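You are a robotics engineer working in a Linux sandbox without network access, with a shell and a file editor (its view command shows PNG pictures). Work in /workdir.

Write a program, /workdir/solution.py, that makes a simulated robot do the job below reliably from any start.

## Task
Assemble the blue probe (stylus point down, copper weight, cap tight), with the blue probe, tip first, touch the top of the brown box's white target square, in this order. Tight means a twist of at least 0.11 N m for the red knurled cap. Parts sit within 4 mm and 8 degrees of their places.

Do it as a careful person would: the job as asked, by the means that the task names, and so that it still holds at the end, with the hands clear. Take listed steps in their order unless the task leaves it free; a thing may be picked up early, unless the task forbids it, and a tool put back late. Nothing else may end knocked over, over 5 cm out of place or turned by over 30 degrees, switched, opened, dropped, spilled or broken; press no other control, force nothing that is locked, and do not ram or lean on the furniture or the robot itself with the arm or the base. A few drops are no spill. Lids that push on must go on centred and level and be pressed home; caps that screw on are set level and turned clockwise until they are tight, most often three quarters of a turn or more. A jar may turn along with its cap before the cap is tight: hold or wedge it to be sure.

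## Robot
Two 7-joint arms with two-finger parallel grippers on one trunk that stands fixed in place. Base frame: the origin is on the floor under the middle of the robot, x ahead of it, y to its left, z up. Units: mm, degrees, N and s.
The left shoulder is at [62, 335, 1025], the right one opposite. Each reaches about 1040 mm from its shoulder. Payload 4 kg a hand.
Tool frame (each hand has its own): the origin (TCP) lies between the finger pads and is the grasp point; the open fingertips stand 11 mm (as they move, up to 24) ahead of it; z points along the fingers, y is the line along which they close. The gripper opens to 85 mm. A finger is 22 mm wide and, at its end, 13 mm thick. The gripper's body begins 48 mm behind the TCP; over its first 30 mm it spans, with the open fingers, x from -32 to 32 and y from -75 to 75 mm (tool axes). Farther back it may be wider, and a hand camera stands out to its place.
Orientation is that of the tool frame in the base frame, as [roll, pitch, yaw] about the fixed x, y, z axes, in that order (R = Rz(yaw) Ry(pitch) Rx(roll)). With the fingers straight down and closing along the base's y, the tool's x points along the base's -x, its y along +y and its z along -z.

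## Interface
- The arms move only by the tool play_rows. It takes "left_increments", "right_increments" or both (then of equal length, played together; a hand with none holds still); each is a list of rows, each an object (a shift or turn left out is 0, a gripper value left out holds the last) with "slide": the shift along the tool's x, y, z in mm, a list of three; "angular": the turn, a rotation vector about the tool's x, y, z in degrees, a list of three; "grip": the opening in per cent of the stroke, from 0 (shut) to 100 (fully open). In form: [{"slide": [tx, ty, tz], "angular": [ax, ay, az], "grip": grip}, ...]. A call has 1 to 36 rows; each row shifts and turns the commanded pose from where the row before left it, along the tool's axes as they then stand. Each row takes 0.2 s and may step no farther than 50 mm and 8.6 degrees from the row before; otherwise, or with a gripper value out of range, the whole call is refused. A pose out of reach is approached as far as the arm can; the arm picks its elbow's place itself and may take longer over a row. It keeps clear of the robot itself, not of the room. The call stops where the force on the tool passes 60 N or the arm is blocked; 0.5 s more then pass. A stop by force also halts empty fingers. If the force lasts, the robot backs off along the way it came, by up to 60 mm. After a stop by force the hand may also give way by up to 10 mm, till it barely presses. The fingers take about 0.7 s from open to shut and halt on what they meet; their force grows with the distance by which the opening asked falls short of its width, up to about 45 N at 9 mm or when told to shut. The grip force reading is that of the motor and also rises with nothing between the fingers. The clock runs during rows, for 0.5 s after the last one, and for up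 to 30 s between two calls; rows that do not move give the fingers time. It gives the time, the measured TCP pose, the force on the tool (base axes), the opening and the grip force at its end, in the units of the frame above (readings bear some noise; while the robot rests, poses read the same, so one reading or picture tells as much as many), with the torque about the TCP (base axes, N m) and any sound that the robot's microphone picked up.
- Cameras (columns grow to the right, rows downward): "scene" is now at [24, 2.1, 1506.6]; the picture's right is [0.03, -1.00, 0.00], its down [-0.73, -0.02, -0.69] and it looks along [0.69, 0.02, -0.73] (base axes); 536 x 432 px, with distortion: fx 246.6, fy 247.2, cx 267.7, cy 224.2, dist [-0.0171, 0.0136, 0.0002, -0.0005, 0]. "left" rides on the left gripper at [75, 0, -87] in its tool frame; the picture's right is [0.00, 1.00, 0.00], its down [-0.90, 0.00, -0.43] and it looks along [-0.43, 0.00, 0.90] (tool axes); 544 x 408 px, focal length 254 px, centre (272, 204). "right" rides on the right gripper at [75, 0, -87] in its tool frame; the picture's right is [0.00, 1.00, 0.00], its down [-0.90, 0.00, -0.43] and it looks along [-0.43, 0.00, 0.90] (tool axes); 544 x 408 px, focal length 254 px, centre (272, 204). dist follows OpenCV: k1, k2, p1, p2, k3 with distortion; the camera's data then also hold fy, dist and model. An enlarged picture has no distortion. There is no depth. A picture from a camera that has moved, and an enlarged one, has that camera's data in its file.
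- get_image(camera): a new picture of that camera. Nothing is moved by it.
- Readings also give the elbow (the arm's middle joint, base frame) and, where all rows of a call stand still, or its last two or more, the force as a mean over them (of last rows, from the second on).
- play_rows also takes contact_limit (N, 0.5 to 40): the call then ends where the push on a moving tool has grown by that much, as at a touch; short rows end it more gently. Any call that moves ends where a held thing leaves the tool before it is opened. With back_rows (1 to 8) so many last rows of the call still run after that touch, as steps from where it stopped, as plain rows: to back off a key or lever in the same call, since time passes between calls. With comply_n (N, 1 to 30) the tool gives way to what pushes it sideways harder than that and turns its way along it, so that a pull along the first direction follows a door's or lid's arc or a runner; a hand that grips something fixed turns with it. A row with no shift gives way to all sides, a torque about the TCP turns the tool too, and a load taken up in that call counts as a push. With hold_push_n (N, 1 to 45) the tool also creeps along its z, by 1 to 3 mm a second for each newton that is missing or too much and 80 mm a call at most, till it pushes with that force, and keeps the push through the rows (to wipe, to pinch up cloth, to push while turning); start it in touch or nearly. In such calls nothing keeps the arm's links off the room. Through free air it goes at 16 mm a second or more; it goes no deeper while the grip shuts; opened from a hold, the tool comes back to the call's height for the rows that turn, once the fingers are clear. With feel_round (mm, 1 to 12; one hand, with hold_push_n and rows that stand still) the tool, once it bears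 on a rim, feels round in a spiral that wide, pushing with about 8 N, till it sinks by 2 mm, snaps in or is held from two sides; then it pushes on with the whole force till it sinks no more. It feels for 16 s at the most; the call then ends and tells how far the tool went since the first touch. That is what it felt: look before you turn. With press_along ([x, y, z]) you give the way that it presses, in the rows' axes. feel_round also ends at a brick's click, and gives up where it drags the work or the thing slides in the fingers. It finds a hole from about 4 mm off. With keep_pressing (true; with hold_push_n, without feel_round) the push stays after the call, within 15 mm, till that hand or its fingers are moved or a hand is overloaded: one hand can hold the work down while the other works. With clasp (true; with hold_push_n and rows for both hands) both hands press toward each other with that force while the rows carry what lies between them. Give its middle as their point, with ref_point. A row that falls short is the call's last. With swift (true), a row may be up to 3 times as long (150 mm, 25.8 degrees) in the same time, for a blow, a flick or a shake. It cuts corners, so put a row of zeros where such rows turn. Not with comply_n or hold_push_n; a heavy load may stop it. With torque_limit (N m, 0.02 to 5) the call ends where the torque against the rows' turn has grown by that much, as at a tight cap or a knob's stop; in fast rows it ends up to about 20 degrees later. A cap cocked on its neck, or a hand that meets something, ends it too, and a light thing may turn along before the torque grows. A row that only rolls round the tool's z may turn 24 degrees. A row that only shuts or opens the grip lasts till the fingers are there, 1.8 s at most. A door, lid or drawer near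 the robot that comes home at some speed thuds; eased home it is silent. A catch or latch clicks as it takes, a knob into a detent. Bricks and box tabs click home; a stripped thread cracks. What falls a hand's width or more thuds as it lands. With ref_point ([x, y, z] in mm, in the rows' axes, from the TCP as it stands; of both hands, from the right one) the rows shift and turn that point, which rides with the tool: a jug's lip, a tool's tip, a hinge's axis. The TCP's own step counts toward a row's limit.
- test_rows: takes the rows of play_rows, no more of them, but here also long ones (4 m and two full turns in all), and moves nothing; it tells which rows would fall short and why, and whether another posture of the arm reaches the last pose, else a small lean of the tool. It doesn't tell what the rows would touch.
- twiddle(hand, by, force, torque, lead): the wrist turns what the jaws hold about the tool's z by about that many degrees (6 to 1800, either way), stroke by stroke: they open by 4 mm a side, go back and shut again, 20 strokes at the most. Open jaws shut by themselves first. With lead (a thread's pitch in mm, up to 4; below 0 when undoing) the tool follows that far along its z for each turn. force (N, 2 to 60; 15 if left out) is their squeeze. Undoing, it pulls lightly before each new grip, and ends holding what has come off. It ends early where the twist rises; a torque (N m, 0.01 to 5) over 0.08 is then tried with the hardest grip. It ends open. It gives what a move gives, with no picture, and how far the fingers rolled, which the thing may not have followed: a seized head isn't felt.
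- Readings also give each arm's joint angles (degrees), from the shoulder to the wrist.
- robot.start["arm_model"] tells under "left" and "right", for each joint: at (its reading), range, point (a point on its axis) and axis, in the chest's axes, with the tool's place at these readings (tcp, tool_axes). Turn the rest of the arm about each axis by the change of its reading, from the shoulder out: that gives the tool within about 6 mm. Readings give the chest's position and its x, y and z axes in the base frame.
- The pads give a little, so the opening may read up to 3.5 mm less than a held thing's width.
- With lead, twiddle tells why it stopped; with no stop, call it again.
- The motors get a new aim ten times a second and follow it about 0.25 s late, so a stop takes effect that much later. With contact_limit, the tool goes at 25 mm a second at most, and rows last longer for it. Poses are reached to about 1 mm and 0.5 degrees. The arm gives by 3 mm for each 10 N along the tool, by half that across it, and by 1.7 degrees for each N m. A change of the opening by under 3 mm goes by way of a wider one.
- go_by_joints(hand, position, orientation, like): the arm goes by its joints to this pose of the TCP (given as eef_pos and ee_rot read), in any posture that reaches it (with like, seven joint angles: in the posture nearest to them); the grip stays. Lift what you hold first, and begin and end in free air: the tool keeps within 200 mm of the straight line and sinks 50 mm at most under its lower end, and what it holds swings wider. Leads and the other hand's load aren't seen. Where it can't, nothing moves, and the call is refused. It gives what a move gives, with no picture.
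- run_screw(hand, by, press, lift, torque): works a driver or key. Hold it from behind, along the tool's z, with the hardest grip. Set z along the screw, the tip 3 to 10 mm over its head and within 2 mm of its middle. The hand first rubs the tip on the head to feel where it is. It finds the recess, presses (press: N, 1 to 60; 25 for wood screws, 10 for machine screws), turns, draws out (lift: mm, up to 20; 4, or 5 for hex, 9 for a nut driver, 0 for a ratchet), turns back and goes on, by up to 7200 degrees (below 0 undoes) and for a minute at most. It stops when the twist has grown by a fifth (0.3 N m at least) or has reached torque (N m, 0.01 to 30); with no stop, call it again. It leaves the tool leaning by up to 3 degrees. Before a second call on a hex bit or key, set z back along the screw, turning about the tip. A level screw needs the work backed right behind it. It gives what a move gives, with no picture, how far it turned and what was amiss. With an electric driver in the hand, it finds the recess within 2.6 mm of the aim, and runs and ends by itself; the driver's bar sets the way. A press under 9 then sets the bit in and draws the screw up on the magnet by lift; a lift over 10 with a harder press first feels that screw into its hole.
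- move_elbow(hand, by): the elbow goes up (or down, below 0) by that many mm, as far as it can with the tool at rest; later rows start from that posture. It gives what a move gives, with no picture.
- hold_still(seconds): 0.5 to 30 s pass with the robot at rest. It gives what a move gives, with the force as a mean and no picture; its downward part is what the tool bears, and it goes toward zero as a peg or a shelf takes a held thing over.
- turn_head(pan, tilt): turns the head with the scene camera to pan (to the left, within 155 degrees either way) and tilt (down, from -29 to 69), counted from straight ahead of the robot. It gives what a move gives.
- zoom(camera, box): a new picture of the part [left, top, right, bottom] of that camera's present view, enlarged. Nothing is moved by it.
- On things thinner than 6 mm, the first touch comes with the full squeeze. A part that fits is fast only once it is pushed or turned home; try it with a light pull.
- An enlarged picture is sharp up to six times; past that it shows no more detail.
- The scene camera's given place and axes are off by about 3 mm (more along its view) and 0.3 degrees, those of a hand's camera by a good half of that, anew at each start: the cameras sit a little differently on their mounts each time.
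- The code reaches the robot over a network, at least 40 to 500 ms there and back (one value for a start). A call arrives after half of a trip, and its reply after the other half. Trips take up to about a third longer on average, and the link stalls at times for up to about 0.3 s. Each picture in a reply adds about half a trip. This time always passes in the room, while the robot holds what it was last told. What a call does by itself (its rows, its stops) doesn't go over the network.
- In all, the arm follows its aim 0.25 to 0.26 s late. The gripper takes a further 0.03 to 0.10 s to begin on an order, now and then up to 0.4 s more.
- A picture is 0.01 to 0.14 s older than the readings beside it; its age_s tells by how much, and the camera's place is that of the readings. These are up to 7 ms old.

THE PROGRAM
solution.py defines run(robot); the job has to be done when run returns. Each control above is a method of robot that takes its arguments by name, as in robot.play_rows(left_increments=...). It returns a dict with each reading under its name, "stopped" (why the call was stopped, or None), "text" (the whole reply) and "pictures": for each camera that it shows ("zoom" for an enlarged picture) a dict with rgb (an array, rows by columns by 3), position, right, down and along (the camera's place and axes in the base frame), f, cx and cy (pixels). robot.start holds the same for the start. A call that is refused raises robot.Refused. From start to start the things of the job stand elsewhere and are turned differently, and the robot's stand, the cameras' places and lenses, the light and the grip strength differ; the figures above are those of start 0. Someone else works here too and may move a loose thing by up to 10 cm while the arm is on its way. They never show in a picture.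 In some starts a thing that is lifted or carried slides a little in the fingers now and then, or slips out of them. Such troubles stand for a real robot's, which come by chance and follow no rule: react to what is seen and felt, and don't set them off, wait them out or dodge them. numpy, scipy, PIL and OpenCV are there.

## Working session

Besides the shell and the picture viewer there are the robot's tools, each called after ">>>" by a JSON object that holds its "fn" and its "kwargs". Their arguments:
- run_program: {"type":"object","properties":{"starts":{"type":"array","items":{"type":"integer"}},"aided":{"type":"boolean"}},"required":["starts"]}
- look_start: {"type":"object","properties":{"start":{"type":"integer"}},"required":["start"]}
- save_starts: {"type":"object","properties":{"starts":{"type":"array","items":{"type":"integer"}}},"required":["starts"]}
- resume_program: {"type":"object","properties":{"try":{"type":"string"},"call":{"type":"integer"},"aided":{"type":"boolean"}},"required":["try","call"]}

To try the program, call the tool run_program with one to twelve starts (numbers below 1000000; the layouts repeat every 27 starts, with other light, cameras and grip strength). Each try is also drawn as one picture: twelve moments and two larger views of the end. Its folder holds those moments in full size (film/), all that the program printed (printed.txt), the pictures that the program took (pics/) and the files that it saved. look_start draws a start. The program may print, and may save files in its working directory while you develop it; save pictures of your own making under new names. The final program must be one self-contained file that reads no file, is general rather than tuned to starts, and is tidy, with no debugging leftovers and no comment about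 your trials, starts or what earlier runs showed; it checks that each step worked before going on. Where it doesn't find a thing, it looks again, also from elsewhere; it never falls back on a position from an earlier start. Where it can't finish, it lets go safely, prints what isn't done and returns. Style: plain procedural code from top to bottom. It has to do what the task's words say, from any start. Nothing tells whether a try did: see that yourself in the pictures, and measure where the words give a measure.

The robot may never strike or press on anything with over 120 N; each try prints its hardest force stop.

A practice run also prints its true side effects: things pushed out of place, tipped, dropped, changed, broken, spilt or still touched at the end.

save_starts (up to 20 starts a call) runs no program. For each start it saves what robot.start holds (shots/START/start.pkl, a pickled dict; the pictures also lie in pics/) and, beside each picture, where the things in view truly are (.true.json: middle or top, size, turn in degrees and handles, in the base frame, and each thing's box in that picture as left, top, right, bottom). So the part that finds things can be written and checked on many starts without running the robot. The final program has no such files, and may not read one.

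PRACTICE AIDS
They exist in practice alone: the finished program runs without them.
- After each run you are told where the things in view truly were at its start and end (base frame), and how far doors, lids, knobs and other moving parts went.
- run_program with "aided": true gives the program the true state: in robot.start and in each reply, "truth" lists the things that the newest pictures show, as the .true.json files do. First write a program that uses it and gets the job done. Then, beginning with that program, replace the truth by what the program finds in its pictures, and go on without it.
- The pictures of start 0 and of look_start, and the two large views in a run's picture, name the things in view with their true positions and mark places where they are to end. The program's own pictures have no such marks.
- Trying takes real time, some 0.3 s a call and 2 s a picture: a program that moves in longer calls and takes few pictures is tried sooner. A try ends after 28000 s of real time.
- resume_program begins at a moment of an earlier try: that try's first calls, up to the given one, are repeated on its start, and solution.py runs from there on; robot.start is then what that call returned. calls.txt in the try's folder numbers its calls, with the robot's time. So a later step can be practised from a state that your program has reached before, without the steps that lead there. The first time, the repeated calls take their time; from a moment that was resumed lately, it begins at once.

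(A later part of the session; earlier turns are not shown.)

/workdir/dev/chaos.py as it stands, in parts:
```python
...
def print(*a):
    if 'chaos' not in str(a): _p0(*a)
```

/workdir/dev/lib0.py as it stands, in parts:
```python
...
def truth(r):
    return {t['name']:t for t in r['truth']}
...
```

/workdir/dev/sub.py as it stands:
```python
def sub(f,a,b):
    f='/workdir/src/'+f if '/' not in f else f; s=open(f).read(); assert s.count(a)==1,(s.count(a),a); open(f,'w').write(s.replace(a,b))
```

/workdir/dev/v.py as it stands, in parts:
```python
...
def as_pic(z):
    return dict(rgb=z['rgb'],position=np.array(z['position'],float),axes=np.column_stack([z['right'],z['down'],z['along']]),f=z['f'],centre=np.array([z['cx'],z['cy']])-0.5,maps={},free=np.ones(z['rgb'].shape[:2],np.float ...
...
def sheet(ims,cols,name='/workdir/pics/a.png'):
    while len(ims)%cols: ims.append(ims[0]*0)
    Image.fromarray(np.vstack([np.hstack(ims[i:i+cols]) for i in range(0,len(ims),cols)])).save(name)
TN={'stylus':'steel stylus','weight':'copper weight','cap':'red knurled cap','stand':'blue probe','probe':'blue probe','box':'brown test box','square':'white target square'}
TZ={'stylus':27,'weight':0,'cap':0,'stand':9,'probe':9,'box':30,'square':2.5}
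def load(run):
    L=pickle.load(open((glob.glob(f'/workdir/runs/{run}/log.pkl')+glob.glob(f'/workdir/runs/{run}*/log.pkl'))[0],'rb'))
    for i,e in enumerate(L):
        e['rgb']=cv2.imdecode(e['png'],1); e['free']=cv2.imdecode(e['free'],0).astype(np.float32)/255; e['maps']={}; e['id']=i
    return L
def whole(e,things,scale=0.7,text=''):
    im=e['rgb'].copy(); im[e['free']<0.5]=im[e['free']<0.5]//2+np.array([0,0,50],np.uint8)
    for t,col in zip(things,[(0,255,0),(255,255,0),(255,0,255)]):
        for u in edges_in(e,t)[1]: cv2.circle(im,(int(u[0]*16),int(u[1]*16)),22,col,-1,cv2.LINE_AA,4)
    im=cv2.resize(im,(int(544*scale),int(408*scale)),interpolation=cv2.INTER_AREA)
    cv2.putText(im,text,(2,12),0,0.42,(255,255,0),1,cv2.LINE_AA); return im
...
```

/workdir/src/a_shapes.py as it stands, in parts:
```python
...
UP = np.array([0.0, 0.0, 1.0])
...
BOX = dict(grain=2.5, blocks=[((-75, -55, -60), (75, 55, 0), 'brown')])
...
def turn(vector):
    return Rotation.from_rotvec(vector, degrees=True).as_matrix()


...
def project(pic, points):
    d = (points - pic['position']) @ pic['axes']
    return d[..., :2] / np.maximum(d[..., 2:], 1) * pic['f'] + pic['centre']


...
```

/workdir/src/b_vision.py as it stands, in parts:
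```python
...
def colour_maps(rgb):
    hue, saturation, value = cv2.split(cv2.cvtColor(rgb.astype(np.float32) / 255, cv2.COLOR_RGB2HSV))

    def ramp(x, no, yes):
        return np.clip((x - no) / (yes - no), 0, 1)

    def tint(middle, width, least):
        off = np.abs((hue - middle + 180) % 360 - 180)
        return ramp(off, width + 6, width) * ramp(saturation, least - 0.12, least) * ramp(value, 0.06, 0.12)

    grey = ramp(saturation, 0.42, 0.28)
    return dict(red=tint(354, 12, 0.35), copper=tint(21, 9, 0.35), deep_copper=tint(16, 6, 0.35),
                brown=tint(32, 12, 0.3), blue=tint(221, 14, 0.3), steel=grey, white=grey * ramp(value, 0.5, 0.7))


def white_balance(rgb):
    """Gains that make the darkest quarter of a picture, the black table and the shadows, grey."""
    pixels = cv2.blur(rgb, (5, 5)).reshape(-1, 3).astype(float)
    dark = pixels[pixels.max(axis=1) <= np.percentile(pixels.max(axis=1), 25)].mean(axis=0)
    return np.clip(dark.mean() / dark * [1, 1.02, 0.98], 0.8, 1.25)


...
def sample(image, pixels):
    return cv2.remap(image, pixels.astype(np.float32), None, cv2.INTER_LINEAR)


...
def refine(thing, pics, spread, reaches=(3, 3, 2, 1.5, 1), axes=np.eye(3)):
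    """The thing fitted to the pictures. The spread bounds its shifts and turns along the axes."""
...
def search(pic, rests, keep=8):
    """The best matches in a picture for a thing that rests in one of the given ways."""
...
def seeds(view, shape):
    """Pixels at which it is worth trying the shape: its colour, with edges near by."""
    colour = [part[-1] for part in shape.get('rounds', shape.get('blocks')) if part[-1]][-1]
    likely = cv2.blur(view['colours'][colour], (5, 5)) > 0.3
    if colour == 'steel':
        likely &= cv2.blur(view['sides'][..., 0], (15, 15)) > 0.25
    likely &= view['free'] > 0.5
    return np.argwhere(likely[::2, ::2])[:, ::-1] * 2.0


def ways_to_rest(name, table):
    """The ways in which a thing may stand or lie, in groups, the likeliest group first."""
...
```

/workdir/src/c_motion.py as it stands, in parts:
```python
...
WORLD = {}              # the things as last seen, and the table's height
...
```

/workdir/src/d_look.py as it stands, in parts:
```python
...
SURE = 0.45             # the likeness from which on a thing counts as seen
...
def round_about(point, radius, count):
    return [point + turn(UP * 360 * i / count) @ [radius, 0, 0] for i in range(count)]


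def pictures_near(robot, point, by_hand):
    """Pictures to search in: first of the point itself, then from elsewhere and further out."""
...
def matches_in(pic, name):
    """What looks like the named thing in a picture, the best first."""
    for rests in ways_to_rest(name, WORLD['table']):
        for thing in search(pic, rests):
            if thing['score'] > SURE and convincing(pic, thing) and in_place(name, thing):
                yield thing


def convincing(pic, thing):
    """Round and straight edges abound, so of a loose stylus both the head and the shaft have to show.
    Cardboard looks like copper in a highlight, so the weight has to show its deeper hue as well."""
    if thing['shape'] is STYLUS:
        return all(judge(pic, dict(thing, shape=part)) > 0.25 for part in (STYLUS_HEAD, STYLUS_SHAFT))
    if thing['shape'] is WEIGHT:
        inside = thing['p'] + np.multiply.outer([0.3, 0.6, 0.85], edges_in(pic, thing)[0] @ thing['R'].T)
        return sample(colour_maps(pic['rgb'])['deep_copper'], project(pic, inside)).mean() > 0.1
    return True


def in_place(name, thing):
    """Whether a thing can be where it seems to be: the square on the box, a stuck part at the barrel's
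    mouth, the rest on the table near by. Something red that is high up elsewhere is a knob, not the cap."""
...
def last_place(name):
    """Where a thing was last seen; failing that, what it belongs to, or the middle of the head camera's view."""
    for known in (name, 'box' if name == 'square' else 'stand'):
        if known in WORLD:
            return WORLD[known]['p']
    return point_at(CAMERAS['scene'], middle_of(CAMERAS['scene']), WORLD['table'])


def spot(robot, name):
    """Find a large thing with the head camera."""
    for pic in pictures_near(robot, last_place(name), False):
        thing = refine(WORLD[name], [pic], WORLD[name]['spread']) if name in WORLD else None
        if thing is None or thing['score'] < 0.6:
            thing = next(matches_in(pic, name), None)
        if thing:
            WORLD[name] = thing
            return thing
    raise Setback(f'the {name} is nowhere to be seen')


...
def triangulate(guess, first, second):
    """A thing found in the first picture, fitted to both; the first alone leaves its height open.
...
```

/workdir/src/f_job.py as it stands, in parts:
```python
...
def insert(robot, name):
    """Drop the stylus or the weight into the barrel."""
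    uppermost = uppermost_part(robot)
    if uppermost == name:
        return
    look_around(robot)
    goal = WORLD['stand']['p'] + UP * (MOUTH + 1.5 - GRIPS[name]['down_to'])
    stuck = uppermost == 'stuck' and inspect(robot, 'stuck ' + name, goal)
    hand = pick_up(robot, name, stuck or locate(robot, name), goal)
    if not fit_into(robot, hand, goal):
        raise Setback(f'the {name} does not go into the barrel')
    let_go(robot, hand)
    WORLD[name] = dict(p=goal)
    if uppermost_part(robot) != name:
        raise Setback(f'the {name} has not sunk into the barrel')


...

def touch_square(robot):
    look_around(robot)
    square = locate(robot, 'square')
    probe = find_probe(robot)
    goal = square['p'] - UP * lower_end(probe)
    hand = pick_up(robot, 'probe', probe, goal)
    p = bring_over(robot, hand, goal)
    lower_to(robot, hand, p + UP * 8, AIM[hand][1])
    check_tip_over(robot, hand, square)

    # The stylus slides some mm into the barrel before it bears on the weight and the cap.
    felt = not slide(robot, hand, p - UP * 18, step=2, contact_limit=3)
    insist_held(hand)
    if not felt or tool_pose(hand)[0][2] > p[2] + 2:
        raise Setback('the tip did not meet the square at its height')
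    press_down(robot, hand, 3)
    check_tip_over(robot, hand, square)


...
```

```bash
cd /workdir && cat > dev/t42.py <<'E'
exec(open('/workdir/dev/v.py').read())
import json
def rdp(base):
    z=json.load(open(base+'.json')); z['rgb']=np.array(Image.open(base+'.png').convert('RGB')); return z
def stats(folder,truth_folder=None):
    out={}
    for cam in ('scene','left','right'):
        z=rdp(f'{folder}/pics/000_{cam}'); rgb=z['rgb']; g=white_balance(rgb)
        px=cv2.blur(rgb,(5,5)).reshape(-1,3).astype(float)
        d=dict(gains=g,p20=np.percentile(px.max(1),20),clip=(rgb.max(2)>=254).mean())
        grey=cv2.cvtColor(rgb,cv2.COLOR_RGB2GRAY).astype(np.float32)
        d['noise']=np.median(np.abs(grey-cv2.blur(grey,(3,3))))
        if cam=='scene':
            T=json.load(open(f'{truth_folder or folder}/pics/000_scene.true.json'))['things']
            b=[t for t in T if t['name']=='brown test box']
            if b:
                b=b[0]; pic=as_pic(z); R=turn(UP*b['yaw']); c=np.array(b['centre'])+UP*30
                P=c+np.array([[x,y,0] for x in np.linspace(-60,60,9) for y in (-40,-30,30,40)])@R.T
                col=np.median(sample(rgb,project(pic,P)[None])[0],axis=0); d['top']=col
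                d['hsv']=cv2.cvtColor((np.clip(col*g,0,255)/255).astype(np.float32)[None,None],cv2.COLOR_RGB2HSV)[0,0]
        out[cam]=d
    return out
if __name__=='__main__':
    rows=[]
    for s in sorted(int(x) for x in os.listdir('/workdir/shots')):
        if s<int(sys.argv[1]) or s>int(sys.argv[2]): continue
        o=stats(f'/workdir/shots/{s}'); rows.append((s,o))
    rows.sort(key=lambda r:-r[1]['scene'].get('top',np.zeros(3)).sum())
    for s,o in rows:
        sc=o['scene']
        print(s,s%27,sc.get('top'),np.round(sc.get('hsv',0),2),'p20',[int(o[c]['p20']) for c in o],'clip',[round(100*o[c]['clip']) for c in o],'noise',[round(float(o[c]['noise']),1) for c in o])
E
python dev/t42.py 2000 2019; python - <<'E'
import sys; sys.argv=['x']
__name__='x'
exec(open('/workdir/dev/t42.py').read())
print(stats('/workdir/runs/030_start555102','/workdir/shots/9'))
E
```

```text
2013 15 [232.5 188.  130.5] [33.74  0.43  0.91] p20 [92, 43, 48] clip [5, 0, 0] noise [1.2, 0.9, 1.0]
2005 7 [205.  163.5 116. ] [34.88  0.41  0.78] p20 [86, 59, 41] clip [3, 3, 0] noise [0.9, 0.9, 1.1]
2003 5 [204.  167.  112.5] [34.77  0.47  0.81] p20 [81, 48, 42] clip [3, 0, 0] noise [0.9, 1.0, 1.0]
2000 2 [190.5 150.  105. ] [32.94  0.45  0.75] p20 [72, 49, 46] clip [0, 0, 0] noise [0.9, 0.8, 1.0]
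2016 18 [184.5 148.5 106. ] [33.08  0.46  0.74] p20 [76, 51, 45] clip [1, 1, 0] noise [0.8, 1.0, 1.1]
2014 16 [174.5 150.  104. ] [33.56  0.46  0.73] p20 [76, 45, 47] clip [0, 0, 0] noise [0.8, 0.7, 1.0]
2012 14 [174.5 148.5 101.5] [33.47  0.43  0.7 ] p20 [79, 43, 47] clip [0, 0, 0] noise [0.9, 1.0, 1.1]
2008 10 [187.  141.5  92.5] [31.28  0.51  0.74] p20 [56, 39, 42] clip [0, 0, 0] noise [0.8, 1.0, 0.8]
2018 20 [182.5 142.   94. ] [33.92  0.46  0.7 ] p20 [67, 38, 36] clip [1, 0, 0] noise [0.9, 0.8, 1.0]
2009 11 [172.5 138.   96. ] [33.2   0.43  0.67] p20 [70, 48, 51] clip [1, 0, 0] noise [1.1, 1.1, 1.9]
2001 3 [51.5 52.5 51.5] [1.9955e+02 4.0000e-02 2.1000e-01] p20 [93, 46, 55] clip [4, 0, 5] noise [1.4, 0.9, 1.0]
2002 4 None 0 p20 [85, 48, 58] clip [3, 0, 2] noise [1.1, 0.7, 0.8]
2004 6 None 0 p20 [65, 48, 52] clip [0, 1, 1] noise [1.0, 1.0, 1.1]
2006 8 None 0 p20 [83, 57, 51] clip [0, 3, 0] noise [1.1, 1.0, 0.8]
2007 9 None 0 p20 [77, 54, 49] clip [1, 11, 0] noise [1.2, 1.1, 0.8]
2010 12 None 0 p20 [70, 43, 38] clip [0, 0, 0] noise [1.2, 1.0, 0.7]
2011 13 None 0 p20 [75, 45, 46] clip [1, 0, 0] noise [1.2, 1.2, 0.7]
2015 17 None 0 p20 [79, 42, 44] clip [2, 0, 0] noise [1.1, 0.8, 0.8]
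2017 19 None 0 p20 [80, 48, 58] clip [0, 0, 0] noise [0.9, 0.8, 1.1]
2019 21 None 0 p20 [88, 53, 59] clip [0, 10, 1] noise [1.0, 1.4, 1.0]
{'scene': {'gains': array([0.96495733, 0.99527835, 1.04383487]), 'p20': np.float64(97.0), 'clip': np.float64(0.14486594803758984), 'noise': np.float32(1.1111145)}, 'left': {'gains': array([0.96283074, 0.98104993, 1.06326028]), 'p20': np.float64(50.0), 'clip': np.float64(0.07183985726643599), 'noise': np.float32(0.7777786)}, 'right': {'gains': array([0.92634342, 0.99138296, 1.09912176]), 'p20': np.float64(53.0), 'clip': np.float64(0.03812085495963091), 'noise': np.float32(0.8888893)}}
```

```bash
cd /workdir && cat dev/t23.py; cat build.sh; cat dev/harness.py 2>/dev/null | head -120; ls dev; nproc; ls runs/*/log.pkl | tr '\n' ' '
```

```text
exec(open('/workdir/dev/v.py').read())
for f in ('c_motion','d_look','e_handle'): exec(open(f'/workdir/src/{f}.py').read())
# re-triangulate + re-plan at every 'take'
for run in sorted(glob.glob('/workdir/runs/'+sys.argv[1])):
    L=load(os.path.basename(run))
    for e in L:
        if e['by'][0]!='take': continue
        name={'insert_stylus':'stylus','insert_weight':'weight','close_probe':'cap'}.get(next((b for b in e['by'] if b in('insert_stylus','insert_weight','close_probe')),None))
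        if not name: continue
        WORLD.clear(); WORLD.update(e['world']); WORLD['failed']=[]
        WORLD['overview']=[x for x in L[:e['id']] if x['by'][0]=='survey'][-1]
        v=[x for x in L[:e['id']] if x['by'][0]=='look_from_above'][-2:]
        g=next(matches_in(v[0],name),None)
        if g is None: print(os.path.basename(run),name,'no guess'); continue
        t=dict(triangulate(g,*v),views=v); tr=e['truth'][TN[name]]
        map_heights(t); goal=WORLD['stand']['p']+UP*33
        a=plan_grasp(name,t,goal,GRIPS[name]['angles']); lying=abs(t['R'][2,2])<0.95
        b=plan_shift(name,t) if lying else [np.nan]
        print(os.path.basename(run),e['id'],name,'lying' if lying else '',f"score {t['score']:.2f} err",np.round(t['p']-t['R'][:,2]*TZ[name]-tr['centre'],1),f"grasp {a[0]:.1f} {a[1]} open {a[4]} z{np.round(a[3][:,2],2)} shift {b[0]:.1f}")
        if lying and min(a[0],b[0])>15:
            t0=time.process_time(); c=plan_push(t); print('    push',round(c[0],1),c[1],np.round(c[2]),'z',np.round(c[3][:,2],2),'y',np.round(c[3][:,1],2),np.round(c[4]),f'cpu {time.process_time()-t0:.0f}')
#!/bin/bash
cd /workdir; cat src/?_*.py > solution.py
[ "$1" = final ] || cat dev/harness.py >> solution.py
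python -c "exec(open('solution.py').read())" && wc -l solution.py


# ======== development harness (not part of the final program)
import pickle as _pk, time as _time, traceback as _tb
_LOG=[]; _TXT=[]; _T={}
_TN={'stuck stylus':('steel stylus',27),'stuck weight':('copper weight',0),'stylus':('steel stylus',27),'weight':('copper weight',0),'cap':('red knurled cap',0),'stand':('blue probe',9),'probe':('blue probe',9),'box':('brown test box',30),'square':('white target square',2.5)}
def _say(*a): _TXT.append(f"{READINGS.get('clock',0):6.1f} "+' '.join(str(x) for x in a))
def _r(v,n=1): return np.round(np.array(v,float),n).tolist()
def _err(name,t):
    if t is None: return 'None'
    n,z=_TN[name]; tr=_T.get(n); a=t['R'][:,2]
    s=f"{name} p{_r(t['p'])} tilt {np.degrees(np.arccos(np.clip(a[2],-1,1))):.1f} score {t.get('score',0):.2f}"
    if tr: s+=f" ERR{_r(t['p']-a*z-tr['centre'])} truetilt {tr['tilt']}"
    return s
class _Robot:
    def __init__(s,r): s.r=r; s.start=r.start; s.Refused=r.Refused; s.n=0
    def __getattr__(s,k):
        def call(**kw):
            s.n+=1
            try: r=getattr(s.r,k)(**kw)
            except s.Refused as e: _say(f'#{s.n} REFUSED',k,e); raise
            if 'truth' in r: _T.update({t['name']:t for t in r['truth']})
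            h=kw.get('hand') or next((x.split('_')[0] for x in kw if x.endswith('increments')),None)
            if k=='test_rows': _say(f'   #{s.n} test',h,'SHORT '+r['text'][:200] if 'would fall short' in r['text'] else 'ok')
            elif h:
                ex=[l[:230] for l in r['text'].split('\n') if not l.startswith(('left_','right_','chest','head','clock')) and 'joints allow' not in l]
                _TXT.append(f"{r['clock']:6.1f}    #{s.n} {k[:4]} {h[0]} {r[h+'_eef_pos']} {_r(r[h+'_ee_rot'],0)} F{r[h+'_contact_force']} gap {r[h+'_finger_gap']} j{[int(x) for x in r[h+'_joint angles']]} {ex or ''}")
            return r
        return call
def _slim(t): return {k:v for k,v in t.items() if k!='views'} if isinstance(t,dict) else t
def _wrap(name,after):
    f=globals()[name]
    def g(*a,**k):
        r=f(*a,**k); after(r,*a,**k); return r
    globals()[name]=g
import sys as _sys
def _caller():
    f=_sys._getframe(); out=[]
    while f:
        if f.f_code.co_name not in ('g','_caller','_photo','<listcomp>','<lambda>','call') and f.f_code.co_filename==_caller.__code__.co_filename: out.append(f.f_code.co_name)
        f=f.f_back
    return out
def _photo(pic,robot,camera,point,width,**k):
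    pic['id']=len(_LOG)
    _LOG.append(dict({k:pic[k] for k in ('position','axes','f','centre')},png=cv2.imencode('.jpg',pic['rgb'],[cv2.IMWRITE_JPEG_QUALITY,97,cv2.IMWRITE_JPEG_SAMPLING_FACTOR,cv2.IMWRITE_JPEG_SAMPLING_FACTOR_444])[1],free=cv2.imencode('.png',(pic['free']*255).astype(np.uint8))[1],camera=camera,point=point,truth=dict(_T),by=_caller(),fits=[],table=WORLD['table'],
        tool={h:tool_pose(h) for h in SIDE},gap={h:gap(h) for h in SIDE},held={h:dict(v) for h,v in HELD.items()},world={k:_slim(v) for k,v in WORLD.items() if k not in('overview','first overview','heights','room')}))
    _say(f"pic {pic['id']} {camera} {'<'.join(_caller()[:3])}")
def _refined(t,thing,pics,*a,**k):
    for p in pics:
        if 'id' in p: _LOG[p['id']]['fits'].append(_slim(t))
_wrap('photograph',_photo); _wrap('refine',_refined)
_wrap('spot',lambda t,robot,name:_say('spot',_err(name,t)))
_wrap('inspect',lambda t,robot,name,p:_say('inspect',_r(p,0),_err(name,t)))
def _inhand(h):
    n,z=_TN[HELD[h]['name']]; tr=_T.get(n); p,R=tool_pose(h)
    return f"true_inhand{_r((tr['centre']+held_thing(h)['R'][:,2]*z-p)@R)}" if tr else ''
_STATES={}
def _step(f):
    def g(robot):
        st=(dict(AIM),dict(HELD),{k:_slim(v) for k,v in WORLD.items() if k not in('overview','first overview','heights','room')},{c:dict(v,rgb=np.zeros(v['rgb'].shape[:2]+(0,))) for c,v in CAMERAS.items()})
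        _STATES[robot.n]=(f.__name__,_pk.dumps(st)); _say('=== STEP',f.__name__,'after call',robot.n)
        r=f(robot)
        if f.__name__=='calibrate': _say('calib',_err('stand',WORLD['stand']),{c:_r(CAMERAS[c]['error'],2) for c in CAMERAS})
        return r
    g.__name__=f.__name__; return g
STEPS[:]=[(_step(f),t) for f,t in STEPS]
def _resume(name,state,until=None):
    b=begin
    def again(robot):
        b(robot); a,h,w,c=_pk.loads(state); AIM.update(a); HELD.update(h); WORLD.update(w); [CAMERAS[k].update(v) for k,v in c.items()]
    globals()['begin']=again
    names=[f.__name__ for f,_ in STEPS]; STEPS[:]=STEPS[names.index(name):names.index(until)+1 if until else None]
_wrap('check_grip',lambda t,robot,h:_say('grip',_r(HELD[h]['p']),round(held_angle(h),1),_inhand(h),_err(HELD[h]['name'],held_thing(h))))
_wrap('pick_up',lambda h,*a:_say('lifted',_r(HELD[h]['p']),round(held_angle(h),1),_inhand(h)))
_wrap('cap_on_stand',lambda t,*a:_say('cap_on',_r(t['p']-WORLD['stand']['p']) if t else ''))
_wrap('uppermost_part',lambda t,*a:_say('uppermost',t))
for _n in ('plan_grasp','plan_shift'): _wrap(_n,lambda t,*a,_n=_n:_say(_n,_r(t[0]),*((t[1],_r(t[2]),'z',_r(t[3][:,2],2),'x',_r(t[3][:,0],2),t[4]) if len(t)>1 else ())))
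_wrap('plan_push',lambda t,*a:_say('plan_push',_r(t[0]),*((t[1],_r(t[2]),'z',_r(t[3][:,2],2),'x',_r(t[3][:,0],2),_r(t[4])) if len(t)>1 else ())))
_wrap('changed_places',lambda t:_say('changed',_r(t,0)))
_print=print
def print(*a): _say('PRINT',*a); _print(f"{READINGS.get('clock',0):.0f}s",*a)
_run=run
def run(robot):
    t0=_time.time(); c0=_time.process_time(); r=_Robot(robot)
    try: _run(r)
    except Exception: _say(_tb.format_exc()); _print(_tb.format_exc()[-600:])
    _print(f'{r.n} calls {len(_LOG)} pics real {_time.time()-t0:.0f}s cpu {_time.process_time()-c0:.0f}s')
    open('log.txt','w').write('\n'.join(_TXT)+'\n'); _pk.dump(_LOG,open('log.pkl','wb')); _pk.dump(_STATES,open('states.pkl','wb'))
brief.sh
chaos.py
core0.py
fitv.py
grid.py
harness.py
lib0.py
lib1.py
mkchaos.sh
mont.py
mos.py
shapefit.py
show.py
sub.py
t1.py
t10.py
t11.py
t12.py
t13.py
t2.py
t20.py
t21.py
t22.py
t23.py
t24.py
t25.py
t26.py
t27.py
t28.py
t29.py
t3.py
t30.py
t31.py
t32.py
t33.py
t34.py
t35.py
t36.py
t4.py
t40.py
t41.py
t42.py
t5.py
t6.py
t7.py
t8.py
t9.py
v.py
verify.py
2
runs/013_start0/log.pkl runs/014_start1/log.pkl runs/014_start10/log.pkl runs/014_start2/log.pkl runs/014_start5/log.pkl runs/015_start13/log.pkl runs/015_start2/log.pkl runs/015_start22/log.pkl runs/015_start5/log.pkl runs/018_start10/log.pkl runs/018_start12/log.pkl runs/018_start13/log.pkl runs/018_start2/log.pkl runs/018_start23/log.pkl runs/018_start5/log.pkl runs/020_start10/log.pkl runs/020_start14/log.pkl runs/020_start15/log.pkl runs/020_start23/log.pkl runs/022_start10/log.pkl runs/022_start16/log.pkl runs/022_start17/log.pkl runs/022_start18/log.pkl runs/022_start19/log.pkl runs/022_start20/log.pkl runs/023_start21/log.pkl runs/023_start24/log.pkl runs/023_start25/log.pkl runs/023_start26/log.pkl runs/024_start21/log.pkl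 runs/024_start4/log.pkl runs/024_start6/log.pkl runs/025_start3/log.pkl runs/025_start6/log.pkl runs/025_start7/log.pkl runs/025_start8/log.pkl runs/026_start28/log.pkl runs/026_start37/log.pkl runs/026_start49/log.pkl runs/026_start52/log.pkl runs/027_start28/log.pkl runs/027_start49/log.pkl 
```

```bash
cd /workdir && cp -r src /tmp/src_v6 && cat > dev/t43.py <<'E'
# exposure stress test on logged pictures: python t43.py GLOB "k1,k2" names
exec(open('/workdir/dev/v.py').read())
for f in ('c_motion','d_look','e_handle'): exec(open(f'/workdir/src/{f}.py').read())
cv2.setNumThreads(1)
def ex(e,k): return dict(e,rgb=np.clip(e['rgb']*float(k),0,255).astype(np.uint8),maps={})
def err(t,name,truth):
    tr=truth[TN[name]]; return np.linalg.norm(t['p']-t['R'][:,2]*TZ[name]-tr['centre'])
KS=[float(k) for k in sys.argv[2].split(',')]; names=sys.argv[3].split(',')
res={}
def note(key,k,run,t,name,truth,tol):
    ok=t is not None and err(t,name,truth)<tol
    res.setdefault((key,k),[]).append((run,ok,t['score'] if t else 0,err(t,name,truth) if t else -1))
for run in sorted(glob.glob('/workdir/runs/'+sys.argv[1])):
    if not os.path.exists(run+'/log.pkl'): continue
    run=os.path.basename(run); L=load(run)
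    def world(e):
        WORLD.clear(); WORLD.update(e['world']); WORLD['failed']=[]
    for k in KS:
        if 'stand' in names:
            e=L[0]
            if 'calibrate' in e['by']:
                world(e); note('stand scene',k,run,next(matches_in(ex(e,k),'stand'),None),'stand',L[7]['truth'],12)
                for e in L[1:7]:
                    note('stand hand',k,run,next(matches_in(ex(e,k),'stand'),None),'stand',L[7]['truth'],12)
        if 'box' in names:
            es=[e for e in L if 'spot' in e['by'] and 'look_around' in e['by']]
            for e in es[:1]+es[-1:]:
                world(e); note('box',k,run,next(matches_in(ex(e,k),'box'),None),'box',e['truth'],12)
        for name,step in dict(stylus='insert_stylus',weight='insert_weight',cap='close_probe',square='touch_square').items():
            if name not in names: continue
            es=[e for e in L if step in e['by'] and 'locate' in e['by']]
            if not es: continue
            sc=es[0]; 
            if sc['camera']=='scene':
                world(sc); note(name+' scene',k,run,next(matches_in(ex(sc,k),name),None),name,sc['truth'],45)
            v=[]
            for e in L[sc['id']:]:
                if 'locate' not in e['by']: break
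                if e['camera']!='scene': v.append(e)
            v=[ex(e,k) for e in v[-2:]]
            if len(v)<2: continue
            world(v[0]); g=next(matches_in(v[0],name),None); t=g and triangulate(g,*v)
            if t and not(t['score']>SURE*.8 and in_place(name,t)): t=None
            note(name+' hand',k,run,t,name,v[1]['truth'],3)
for (key,k),r in sorted(res.items()):
    s=[x[2] for x in r if x[1]]
    print(f'{key:13} x{k}: {len(s)}/{len(r)} score min {min(s or [0]):.2f} med {np.median(s or [0]):.2f}',' '.join(f"{x[0].replace('_start','s')}({x[2]:.2f},{x[3]:.0f})" for x in r if not x[1])[:150])
E
export OMP_NUM_THREADS=1 OPENBLAS_NUM_THREADS=1
(time python dev/t43.py '02[2-6]*' 0.6,1,1.4,1.8 box,stand,square) > /tmp/o1.txt 2>&1 &
(time python dev/t43.py '02[2-6]*' 0.6,1,1.4,1.8 stylus,weight,cap) > /tmp/o2.txt 2>&1; wait; cat /tmp/o1.txt /tmp/o2.txt
```

```text
Still running in the background as job /tmp/bash_jobs.1000/268f12fc39e5 (pid 4167).
```

```bash
cat /tmp/o1.txt /tmp/o2.txt; ps aux | grep t43 | head
```

```text
box           x0.6: 16/16 score min 0.72 med 0.88 
box           x1.0: 16/16 score min 0.76 med 0.90 
box           x1.4: 6/16 score min 0.50 med 0.54 025s3(0.00,-1) 025s3(0.00,-1) 025s6(0.00,-1) 025s6(0.00,-1) 025s8(0.00,-1) 025s8(0.00,-1) 026s49(0.00,-1) 026s49(0.00,-1) 026s52(0.00,-1) 026s52(0.00,
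box           x1.8: 0/16 score min 0.00 med 0.00 025s3(0.00,-1) 025s3(0.00,-1) 025s6(0.00,-1) 025s6(0.00,-1) 025s7(0.00,-1) 025s7(0.00,-1) 025s8(0.00,-1) 025s8(0.00,-1) 026s28(0.00,-1) 026s28(0.00,-1
square hand   x0.6: 14/15 score min 0.52 med 0.75 022s17(0.00,-1)
square hand   x1.0: 15/15 score min 0.83 med 0.86 
square hand   x1.4: 10/15 score min 0.74 med 0.80 022s16(0.00,-1) 022s17(0.85,35) 022s18(0.87,33) 026s28(0.00,-1) 026s37(0.88,49)
square hand   x1.8: 1/15 score min 0.84 med 0.84 022s10(0.77,49) 022s16(0.00,-1) 022s17(0.78,32) 022s18(0.66,33) 022s20(0.81,52) 023s24(0.61,60) 023s25(0.78,58) 023s26(0.86,63) 024s21(0.75,50) 024s4(
square scene  x0.6: 14/15 score min 0.46 med 0.56 026s37(0.00,-1)
square scene  x1.0: 15/15 score min 0.62 med 0.75 
square scene  x1.4: 9/15 score min 0.69 med 0.74 022s10(0.83,48) 022s19(0.82,54) 023s24(0.77,57) 024s4(0.77,54) 026s49(0.75,49) 026s52(0.79,58)
square scene  x1.8: 4/15 score min 0.50 med 0.55 022s10(0.00,-1) 022s16(0.74,89) 022s19(0.75,46) 022s20(0.75,53) 023s24(0.52,53) 023s25(0.80,59) 024s21(0.79,53) 024s4(0.00,-1) 026s37(0.84,48) 026s49(
stand hand    x0.6: 126/126 score min 0.70 med 0.78 
stand hand    x1.0: 126/126 score min 0.71 med 0.79 
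stand hand    x1.4: 126/126 score min 0.60 med 0.76 
stand hand    x1.8: 126/126 score min 0.51 med 0.67 
stand scene   x0.6: 18/21 score min 0.73 med 0.84 023s21(0.84,13) 024s21(0.84,13) 026s49(0.84,13)
stand scene   x1.0: 18/21 score min 0.74 med 0.86 023s21(0.85,13) 024s21(0.85,13) 026s49(0.85,13)
stand scene   x1.4: 18/21 score min 0.74 med 0.85 023s21(0.86,13) 024s21(0.86,13) 026s49(0.85,13)
stand scene   x1.8: 18/21 score min 0.68 med 0.80 023s21(0.87,13) 024s21(0.87,13) 026s49(0.84,13)

real	10m40.125s
user	10m24.110s
sys	0m1.770s
agent     4479  0.0  0.0   4320  2640 ?        S    22:16   0:00 grep t43
```

```bash
cd /workdir && cat > dev/t44.py <<'E'
exec(open('/workdir/dev/t43.py').read().split('KS=')[0])
ims=[]
for run,k in (('022_start17',1.4),('022_start18',1.4),('026_start37',1.4),('022_start16',1.4),('026_start28',1.4),('022_start17',0.6)):
    L=load(run); es=[e for e in L if 'touch_square' in e['by'] and 'locate' in e['by']]
    v=[]
    for e in L[es[0]['id']:]:
        if 'locate' not in e['by']: break
        if e['camera']!='scene': v.append(e)
    e=ex(v[-2],k); WORLD.clear(); WORLD.update(e['world'])
    m=list(matches_in(e,'square'))[:3]
    print(run,[(round(t['score'],2),round(err(t,'square',e['truth']))) for t in m])
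    ims.append(whole(e,m,0.62,f'{run} x{k}'))
sheet(ims,3)
E
OMP_NUM_THREADS=1 python dev/t44.py; cat /tmp/o2.txt
```

```text
022_start17 [(0.86, 35), (0.86, 35), (0.86, 35)]
022_start18 [(0.87, 33), (0.86, 33), (0.84, 33)]
026_start37 [(0.88, 49), (0.88, 49), (0.88, 49)]
022_start16 [(0.88, 89), (0.87, 89), (0.87, 89)]
026_start28 [(0.92, 36), (0.92, 36), (0.91, 36)]
022_start17 []
```

View /workdir/pics/a.png

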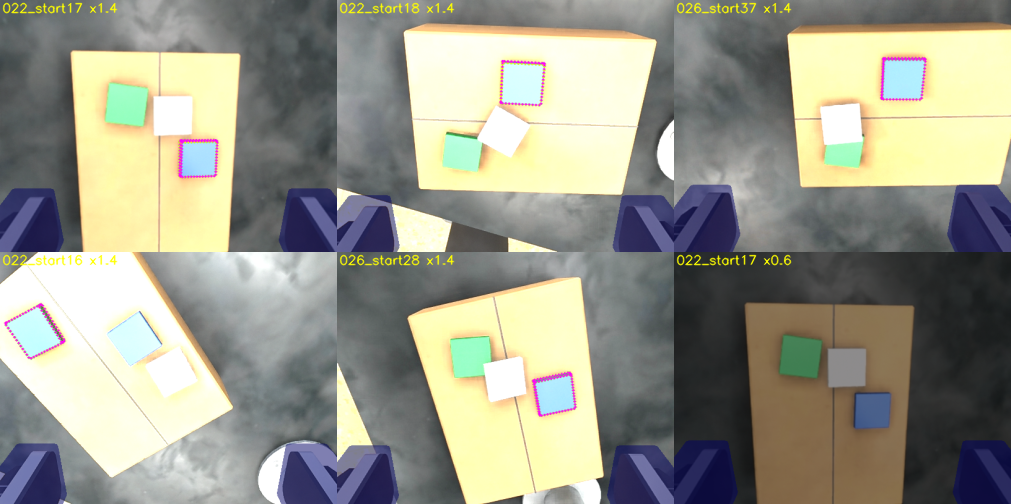

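```bash
cd /workdir && cat > dev/t45.py <<'E'
exec(open('/workdir/dev/v.py').read())
import json
def rdp(base):
    z=json.load(open(base+'.json')); z['rgb']=np.array(Image.open(base+'.png').convert('RGB')); return z
def hsv(c): return cv2.cvtColor((np.clip(c,0,255)/255).astype(np.float32)[None,None],cv2.COLOR_RGB2HSV)[0,0]
rows=[]
for f in sorted(glob.glob('/workdir/runs/0*/log.pkl')):
    run=f.split('/')[-2]; L=load(run)
    for cam in ('scene','hand'):
        es=[e for e in L if 'touch_square' in e['by'] and 'locate' in e['by'] and (e['camera']=='scene')==(cam=='scene') and 'find_probe' not in e['by']]
        for e in es[:2]:
            T=e['truth']; 
            if not all(n+' target square' in T for n in('white','blue','green')): continue
            out=[]
            for n in ('white','blue','green'):
                c=np.array(T[n+' target square']['centre'])+UP*2.5
                P=c+np.array([[x,y,0] for x in(-4,0,4) for y in(-4,0,4)])
                out.append(hsv(np.median(sample(e['rgb'],project(e,P)[None])[0],axis=0)))
            b=T['brown test box']; P=np.array(b['centre'])+UP*30+np.array([[x,y,0] for x in np.linspace(-60,60,9) for y in (-40,-30,30,40)])@turn(UP*b['yaw']).T
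            out.append(hsv(np.median(sample(e['rgb'],project(e,P)[None])[0],axis=0)))
            rows.append((run,cam,np.array(out)))
for cam in ('scene','hand'):
    A=np.array([r[2] for r in rows if r[1]==cam]); print(cam,len(A))
    for i,n in enumerate(('white','blue','green','top')):
        print(' ',n,'hue',np.percentile(A[:,i,0],[0,50,100]).round(),'sat',np.percentile(A[:,i,1],[0,10,50,90,100]).round(2),'val',np.percentile(A[:,i,2],[0,10,50,90,100]).round(2))
E
OMP_NUM_THREADS=1 python dev/t45.py; cat /tmp/o2.txt
```

```text
scene 31
  white hue [  0.  60. 345.] sat [0.   0.   0.02 0.05 0.1 ] val [0.87 0.97 1.   1.   1.  ]
  blue hue [ 24. 218. 220.] sat [0.02 0.29 0.51 0.59 0.64] val [0.86 0.9  0.97 1.   1.  ]
  green hue [129. 138. 145.] sat [0.32 0.39 0.5  0.56 0.58] val [0.77 0.83 0.9  0.98 1.  ]
  top hue [32. 35. 47.] sat [0.33 0.39 0.43 0.46 0.48] val [0.81 0.87 0.93 1.   1.  ]
hand 58
  white hue [  0. 226. 353.] sat [0.   0.   0.02 0.04 0.07] val [0.87 0.95 1.   1.   1.  ]
  blue hue [  0. 219. 223.] sat [0.   0.04 0.52 0.56 0.58] val [0.   0.85 0.95 1.   1.  ]
  green hue [  0. 137. 146.] sat [0.   0.   0.5  0.52 0.54] val [0.   0.   0.81 0.93 0.98]
  top hue [  0.  33. 122.] sat [0.   0.34 0.44 0.47 0.48] val [0.   0.65 0.85 0.98 1.  ]
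```

```bash
cd /workdir && cat /tmp/o2.txt; cat > dev/t46.py <<'E'
exec(open('/workdir/dev/v.py').read())
for f in ('c_motion','d_look','e_handle'): exec(open(f'/workdir/src/{f}.py').read())
import json
def rd(run,n,kind='zoom'):
    z=json.load(open(f'/workdir/runs/{run}/pics/{n:03d}_{kind}.json')); z['rgb']=np.array(Image.open(f'/workdir/runs/{run}/pics/{n:03d}_{kind}.png').convert('RGB')); return z
run='030_start555102'
g=white_balance(rd(run,0,'scene')['rgb'])
WORLD.update(table=800,stand=dict(p=np.array([566,-14,888.])))
ims=[]
for n in (47,48,50,51,52,54,56,58):
    pic=as_pic(rd(run,n)); pic['rgb']=np.clip(pic['rgb']*g,0,255).astype(np.uint8)
    t0=time.process_time(); m=list(matches_in(pic,'box'))
    print(n,[(t['p'].round(),round(t['score'],2)) for t in m[:2]],round(time.process_time()-t0,1))
    ims.append(whole(pic,m[:1],0.48,str(n)))
sheet(ims,4)
E
OMP_NUM_THREADS=1 python dev/t46.py
```

```text
47 [] 1.6
48 [] 1.4
50 [] 2.0
51 [] 3.4
52 [] 4.9
54 [] 4.8
56 [(array([ 336., -398.,  860.]), 0.53)] 4.7
58 [] 6.5
```

View /workdir/pics/a.png

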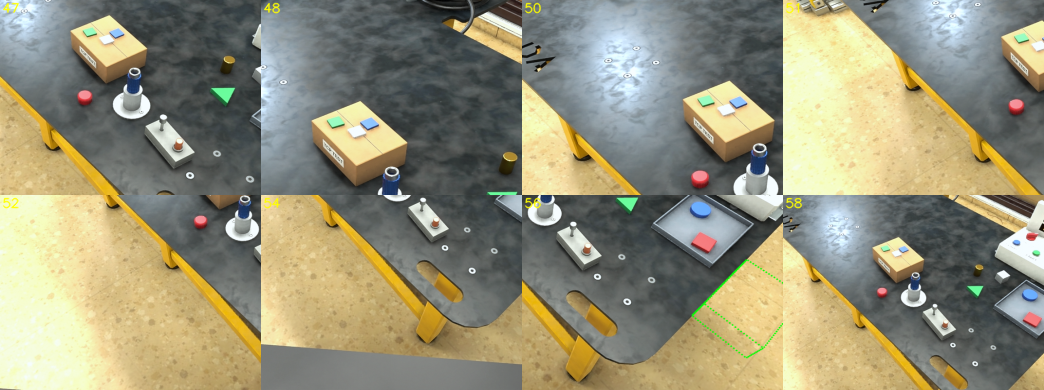

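```bash
cd /workdir && python - <<'E'
exec(open('/workdir/dev/sub.py').read())
sub('b_vision.py','''    grey = ramp(saturation, 0.42, 0.28)
    return dict(red=tint(354, 12, 0.35), copper=tint(21, 9, 0.35), deep_copper=tint(16, 6, 0.35),
                brown=tint(32, 12, 0.3), blue=tint(221, 14, 0.3), steel=grey, white=grey * ramp(value, 0.5, 0.7))
''','''    # Overexposed, brown turns pale yellow, and other colours pale as well: white has to be very pure.
    brown = np.maximum(tint(32, 12, 0.3), tint(55, 20, 0.18) * ramp(value, 0.8, 0.9))
    return dict(red=tint(354, 12, 0.35), copper=tint(21, 9, 0.35), deep_copper=tint(16, 6, 0.35),
                brown=brown, blue=tint(221, 14, 0.3), steel=ramp(saturation, 0.42, 0.28),
                white=ramp(saturation, 0.24, 0.02) * ramp(value, 0.4, 0.55))
''')
sub('d_look.py','''    Cardboard looks like copper in a highlight, so the weight has to show its deeper hue as well."""
''','''    Cardboard looks like copper in a highlight, so the weight has to show its deeper hue as well.
    The floor is as brown as the box, so the box has to stand out from what is round it."""
''')
sub('d_look.py','''        return sample(colour_maps(pic['rgb'])['deep_copper'], project(pic, inside)).mean() > 0.1
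    return True
''','''        return sample(colour_maps(pic['rgb'])['deep_copper'], project(pic, inside)).mean() > 0.1
    if thing['shape'] is BOX:
        ring = project(pic, np.array([round_about(thing['p'] - 30 * UP, 125, 36)]))
        return sample(colour_maps(pic['rgb'])['brown'], ring).sum() < 0.4 * sample(pic['free'], ring).sum()
    return True
''')
sub('d_look.py','''    for pic in pictures_near(robot, last_place(name), False):
        thing = refine(WORLD[name], [pic], WORLD[name]['spread']) if name in WORLD else None
        if thing is None or thing['score'] < 0.6:
            thing = next(matches_in(pic, name), None)
        if thing:
            WORLD[name] = thing
            return thing
''','''    for pic in pictures_near(robot, last_place('stand'), False):
        for thing in matches_in(pic, name):
            WORLD[name] = thing
            return thing
''')
E
OMP_NUM_THREADS=1 python dev/t46.py; cat /tmp/o2.txt
```

```text
47 [] 1.8
48 [(array([716.,  41., 860.]), 0.46)] 1.4
50 [] 1.9
51 [(array([721.,  44., 860.]), 0.73), (array([750.,  40., 860.]), 0.56)] 6.3
52 [] 8.1
54 [] 5.6
56 [] 5.1
58 [] 7.5
cap hand      x0.6: 15/15 score min 0.90 med 0.91 
cap hand      x1.0: 15/15 score min 0.92 med 0.93 
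cap hand      x1.4: 12/15 score min 0.92 med 0.94 023s26(0.00,-1) 024s4(0.65,5) 026s28(0.00,-1)
cap hand      x1.8: 9/15 score min 0.39 med 0.91 022s10(0.00,-1) 023s26(0.00,-1) 024s4(0.00,-1) 026s28(0.00,-1) 026s49(0.51,7) 026s52(0.51,3)
cap scene     x0.6: 14/15 score min 0.89 med 0.91 026s28(0.00,-1)
cap scene     x1.0: 14/15 score min 0.91 med 0.92 026s28(0.00,-1)
cap scene     x1.4: 14/15 score min 0.83 med 0.92 026s28(0.00,-1)
cap scene     x1.8: 14/15 score min 0.67 med 0.90 026s28(0.00,-1)
stylus hand   x0.6: 20/20 score min 0.54 med 0.62 
stylus hand   x1.0: 20/20 score min 0.57 med 0.65 
stylus hand   x1.4: 18/20 score min 0.53 med 0.65 023s24(0.00,-1) 026s49(0.00,-1)
stylus hand   x1.8: 9/20 score min 0.48 med 0.57 022s10(0.00,-1) 022s16(0.00,-1) 022s17(0.00,-1) 022s18(0.00,-1) 022s20(0.00,-1) 023s24(0.00,-1) 024s4(0.00,-1) 025s7(0.00,-1) 026s37(0.00,-1) 026s49(0
stylus scene  x0.6: 20/20 score min 0.52 med 0.75 
stylus scene  x1.0: 20/20 score min 0.54 med 0.75 
stylus scene  x1.4: 18/20 score min 0.64 med 0.76 023s24(0.49,158) 026s28(0.50,219)
stylus scene  x1.8: 17/20 score min 0.56 med 0.75 022s10(0.53,125) 023s24(0.48,157) 026s28(0.49,219)
weight hand   x0.6: 14/15 score min 0.64 med 0.82 026s49(0.00,-1)
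weight hand   x1.0: 14/15 score min 0.66 med 0.84 026s49(0.00,-1)
weight hand   x1.4: 13/15 score min 0.57 med 0.80 026s28(0.69,3) 026s49(0.00,-1)
weight hand   x1.8: 11/15 score min 0.37 med 0.60 022s10(0.00,-1) 026s28(0.00,-1) 026s37(0.00,-1) 026s49(0.00,-1)
weight scene  x0.6: 14/15 score min 0.53 med 0.73 026s49(0.00,-1)
weight scene  x1.0: 14/15 score min 0.54 med 0.74 026s49(0.00,-1)
weight scene  x1.4: 14/15 score min 0.53 med 0.70 026s49(0.00,-1)
weight scene  x1.8: 12/15 score min 0.45 med 0.70 022s10(0.00,-1) 026s37(0.00,-1) 026s49(0.00,-1)

real	22m46.985s
user	22m25.386s
sys	0m1.773s
```

```bash
cd /workdir && cat > dev/t47.py <<'E'
exec(open('/workdir/dev/t46.py').read().split('ims=[]')[0])
T=[t for t in json.load(open('/workdir/shots/9/pics/000_scene.true.json'))['things'] if 'box' in t['name']]; print(T)
ims=[]
for n in (47,50):
    pic=as_pic(rd(run,n)); pic['rgb']=np.clip(pic['rgb']*g,0,255).astype(np.uint8)
    fits=search(pic,ways_to_rest('box',800)[0])
    print(n,[(f['p'].round(),round(np.degrees(np.arctan2(f['R'][1,0],f['R'][0,0]))),round(f['score'],2),convincing(pic,f)) for f in fits])
    m=colour_maps(pic['rgb'])['brown']
    ims+=[whole(pic,fits[:1],0.95),cv2.resize(np.dstack([m*255]*3).astype(np.uint8),(int(544*.95),int(408*.95)))]
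sheet(ims,2)
E
OMP_NUM_THREADS=1 python dev/t47.py
```

```text
[]
47 [(array([715.,  53., 860.]), 37, 0.42, np.True_), (array([710.,  35., 860.]), 38, 0.42, np.True_), (array([709.,  35., 860.]), 38, 0.41, np.True_), (array([715.,  53., 860.]), 38, 0.41, np.True_), (array([755.,  45., 860.]), 128, 0.35, np.True_), (array([716.,  54., 860.]), 29, 0.3, np.True_), (array([716.,  55., 860.]), 24, 0.3, np.True_), (array([703.,  39., 860.]), 31, 0.25, np.True_)]
50 [(array([731.,  52., 860.]), 38, 0.43, np.True_), (array([731.,  52., 860.]), 38, 0.43, np.True_), (array([731.,  52., 860.]), 38, 0.43, np.True_), (array([710.,  36., 860.]), 38, 0.43, np.True_), (array([715.,  52., 860.]), 38, 0.41, np.True_), (array([720.,  52., 860.]), 32, 0.41, np.True_), (array([713.,  52., 860.]), 27, 0.37, np.True_), (array([712.,  54., 860.]), 25, 0.35, np.True_)]
```

View /workdir/pics/a.png

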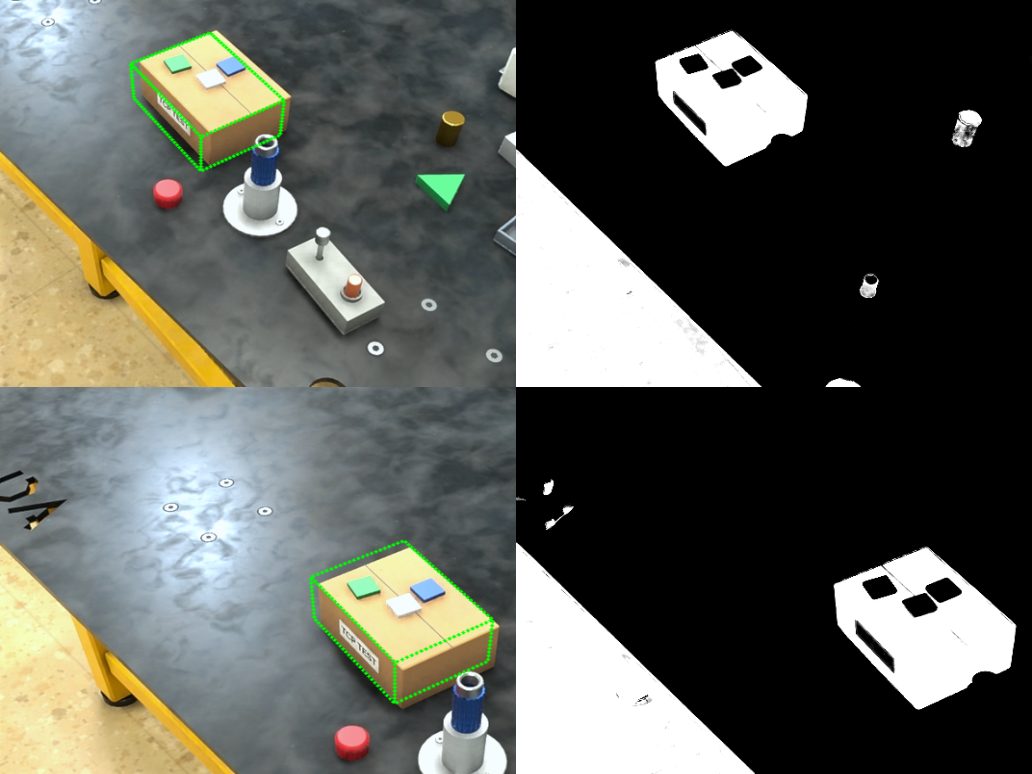

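```bash
cd /workdir && python - <<'E'
exec(open('/workdir/dev/sub.py').read())
sub('b_vision.py','''    """Pixels at which it is worth trying the shape: its colour, with edges near by."""
''','''    """Pixels at which it is worth trying the shape: on or amid its colour, with edges near by."""
''')
sub('b_vision.py','''    likely = cv2.blur(view['colours'][colour], (5, 5)) > 0.3
''','''    likely = cv2.morphologyEx(cv2.blur(view['colours'][colour], (5, 5)), cv2.MORPH_CLOSE, np.ones((13, 13))) > 0.3
''')
E
export OMP_NUM_THREADS=1 OPENBLAS_NUM_THREADS=1; python dev/t46.py; (time python dev/t43.py '02[2-6]*' 0.6,1,1.4,1.8 box,square) 2>&1
```

```text
47 [(array([722.,  45., 860.]), 0.82), (array([721.,  45., 860.]), 0.82)] 2.4
48 [(array([721.,  45., 860.]), 0.82), (array([721.,  45., 860.]), 0.82)] 1.8
50 [(array([721.,  45., 860.]), 0.82), (array([721.,  45., 860.]), 0.82)] 2.7
51 [(array([722.,  44., 860.]), 0.73), (array([721.,  44., 860.]), 0.73)] 6.8
52 [] 8.1
54 [] 6.0
56 [] 5.3
58 [(array([721.,  44., 860.]), 0.83), (array([721.,  44., 860.]), 0.83)] 7.3
box           x0.6: 16/16 score min 0.72 med 0.88 
box           x1.0: 16/16 score min 0.76 med 0.90 
box           x1.4: 16/16 score min 0.72 med 0.89 
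box           x1.8: 8/16 score min 0.49 med 0.77 025s3(0.00,-1) 025s3(0.00,-1) 025s8(0.00,-1) 025s8(0.00,-1) 026s49(0.00,-1) 026s49(0.00,-1) 026s52(0.00,-1) 026s52(0.00,-1)
square hand   x0.6: 15/15 score min 0.78 med 0.85 
square hand   x1.0: 15/15 score min 0.83 med 0.86 
square hand   x1.4: 14/15 score min 0.66 med 0.81 022s16(0.00,-1)
square hand   x1.8: 10/15 score min 0.43 med 0.66 022s16(0.00,-1) 022s18(0.66,33) 026s28(0.00,-1) 026s37(0.65,49) 026s52(0.42,57)
square scene  x0.6: 15/15 score min 0.61 med 0.73 
square scene  x1.0: 15/15 score min 0.62 med 0.75 
square scene  x1.4: 13/15 score min 0.49 med 0.69 023s24(0.00,-1) 026s49(0.65,49)
square scene  x1.8: 7/15 score min 0.50 med 0.54 022s10(0.00,-1) 022s16(0.00,-1) 022s18(0.00,-1) 022s19(0.73,55) 023s24(0.52,53) 024s4(0.52,55) 026s49(0.57,88) 026s52(0.53,58)

real	5m48.804s
user	5m44.057s
sys	0m1.173s
```

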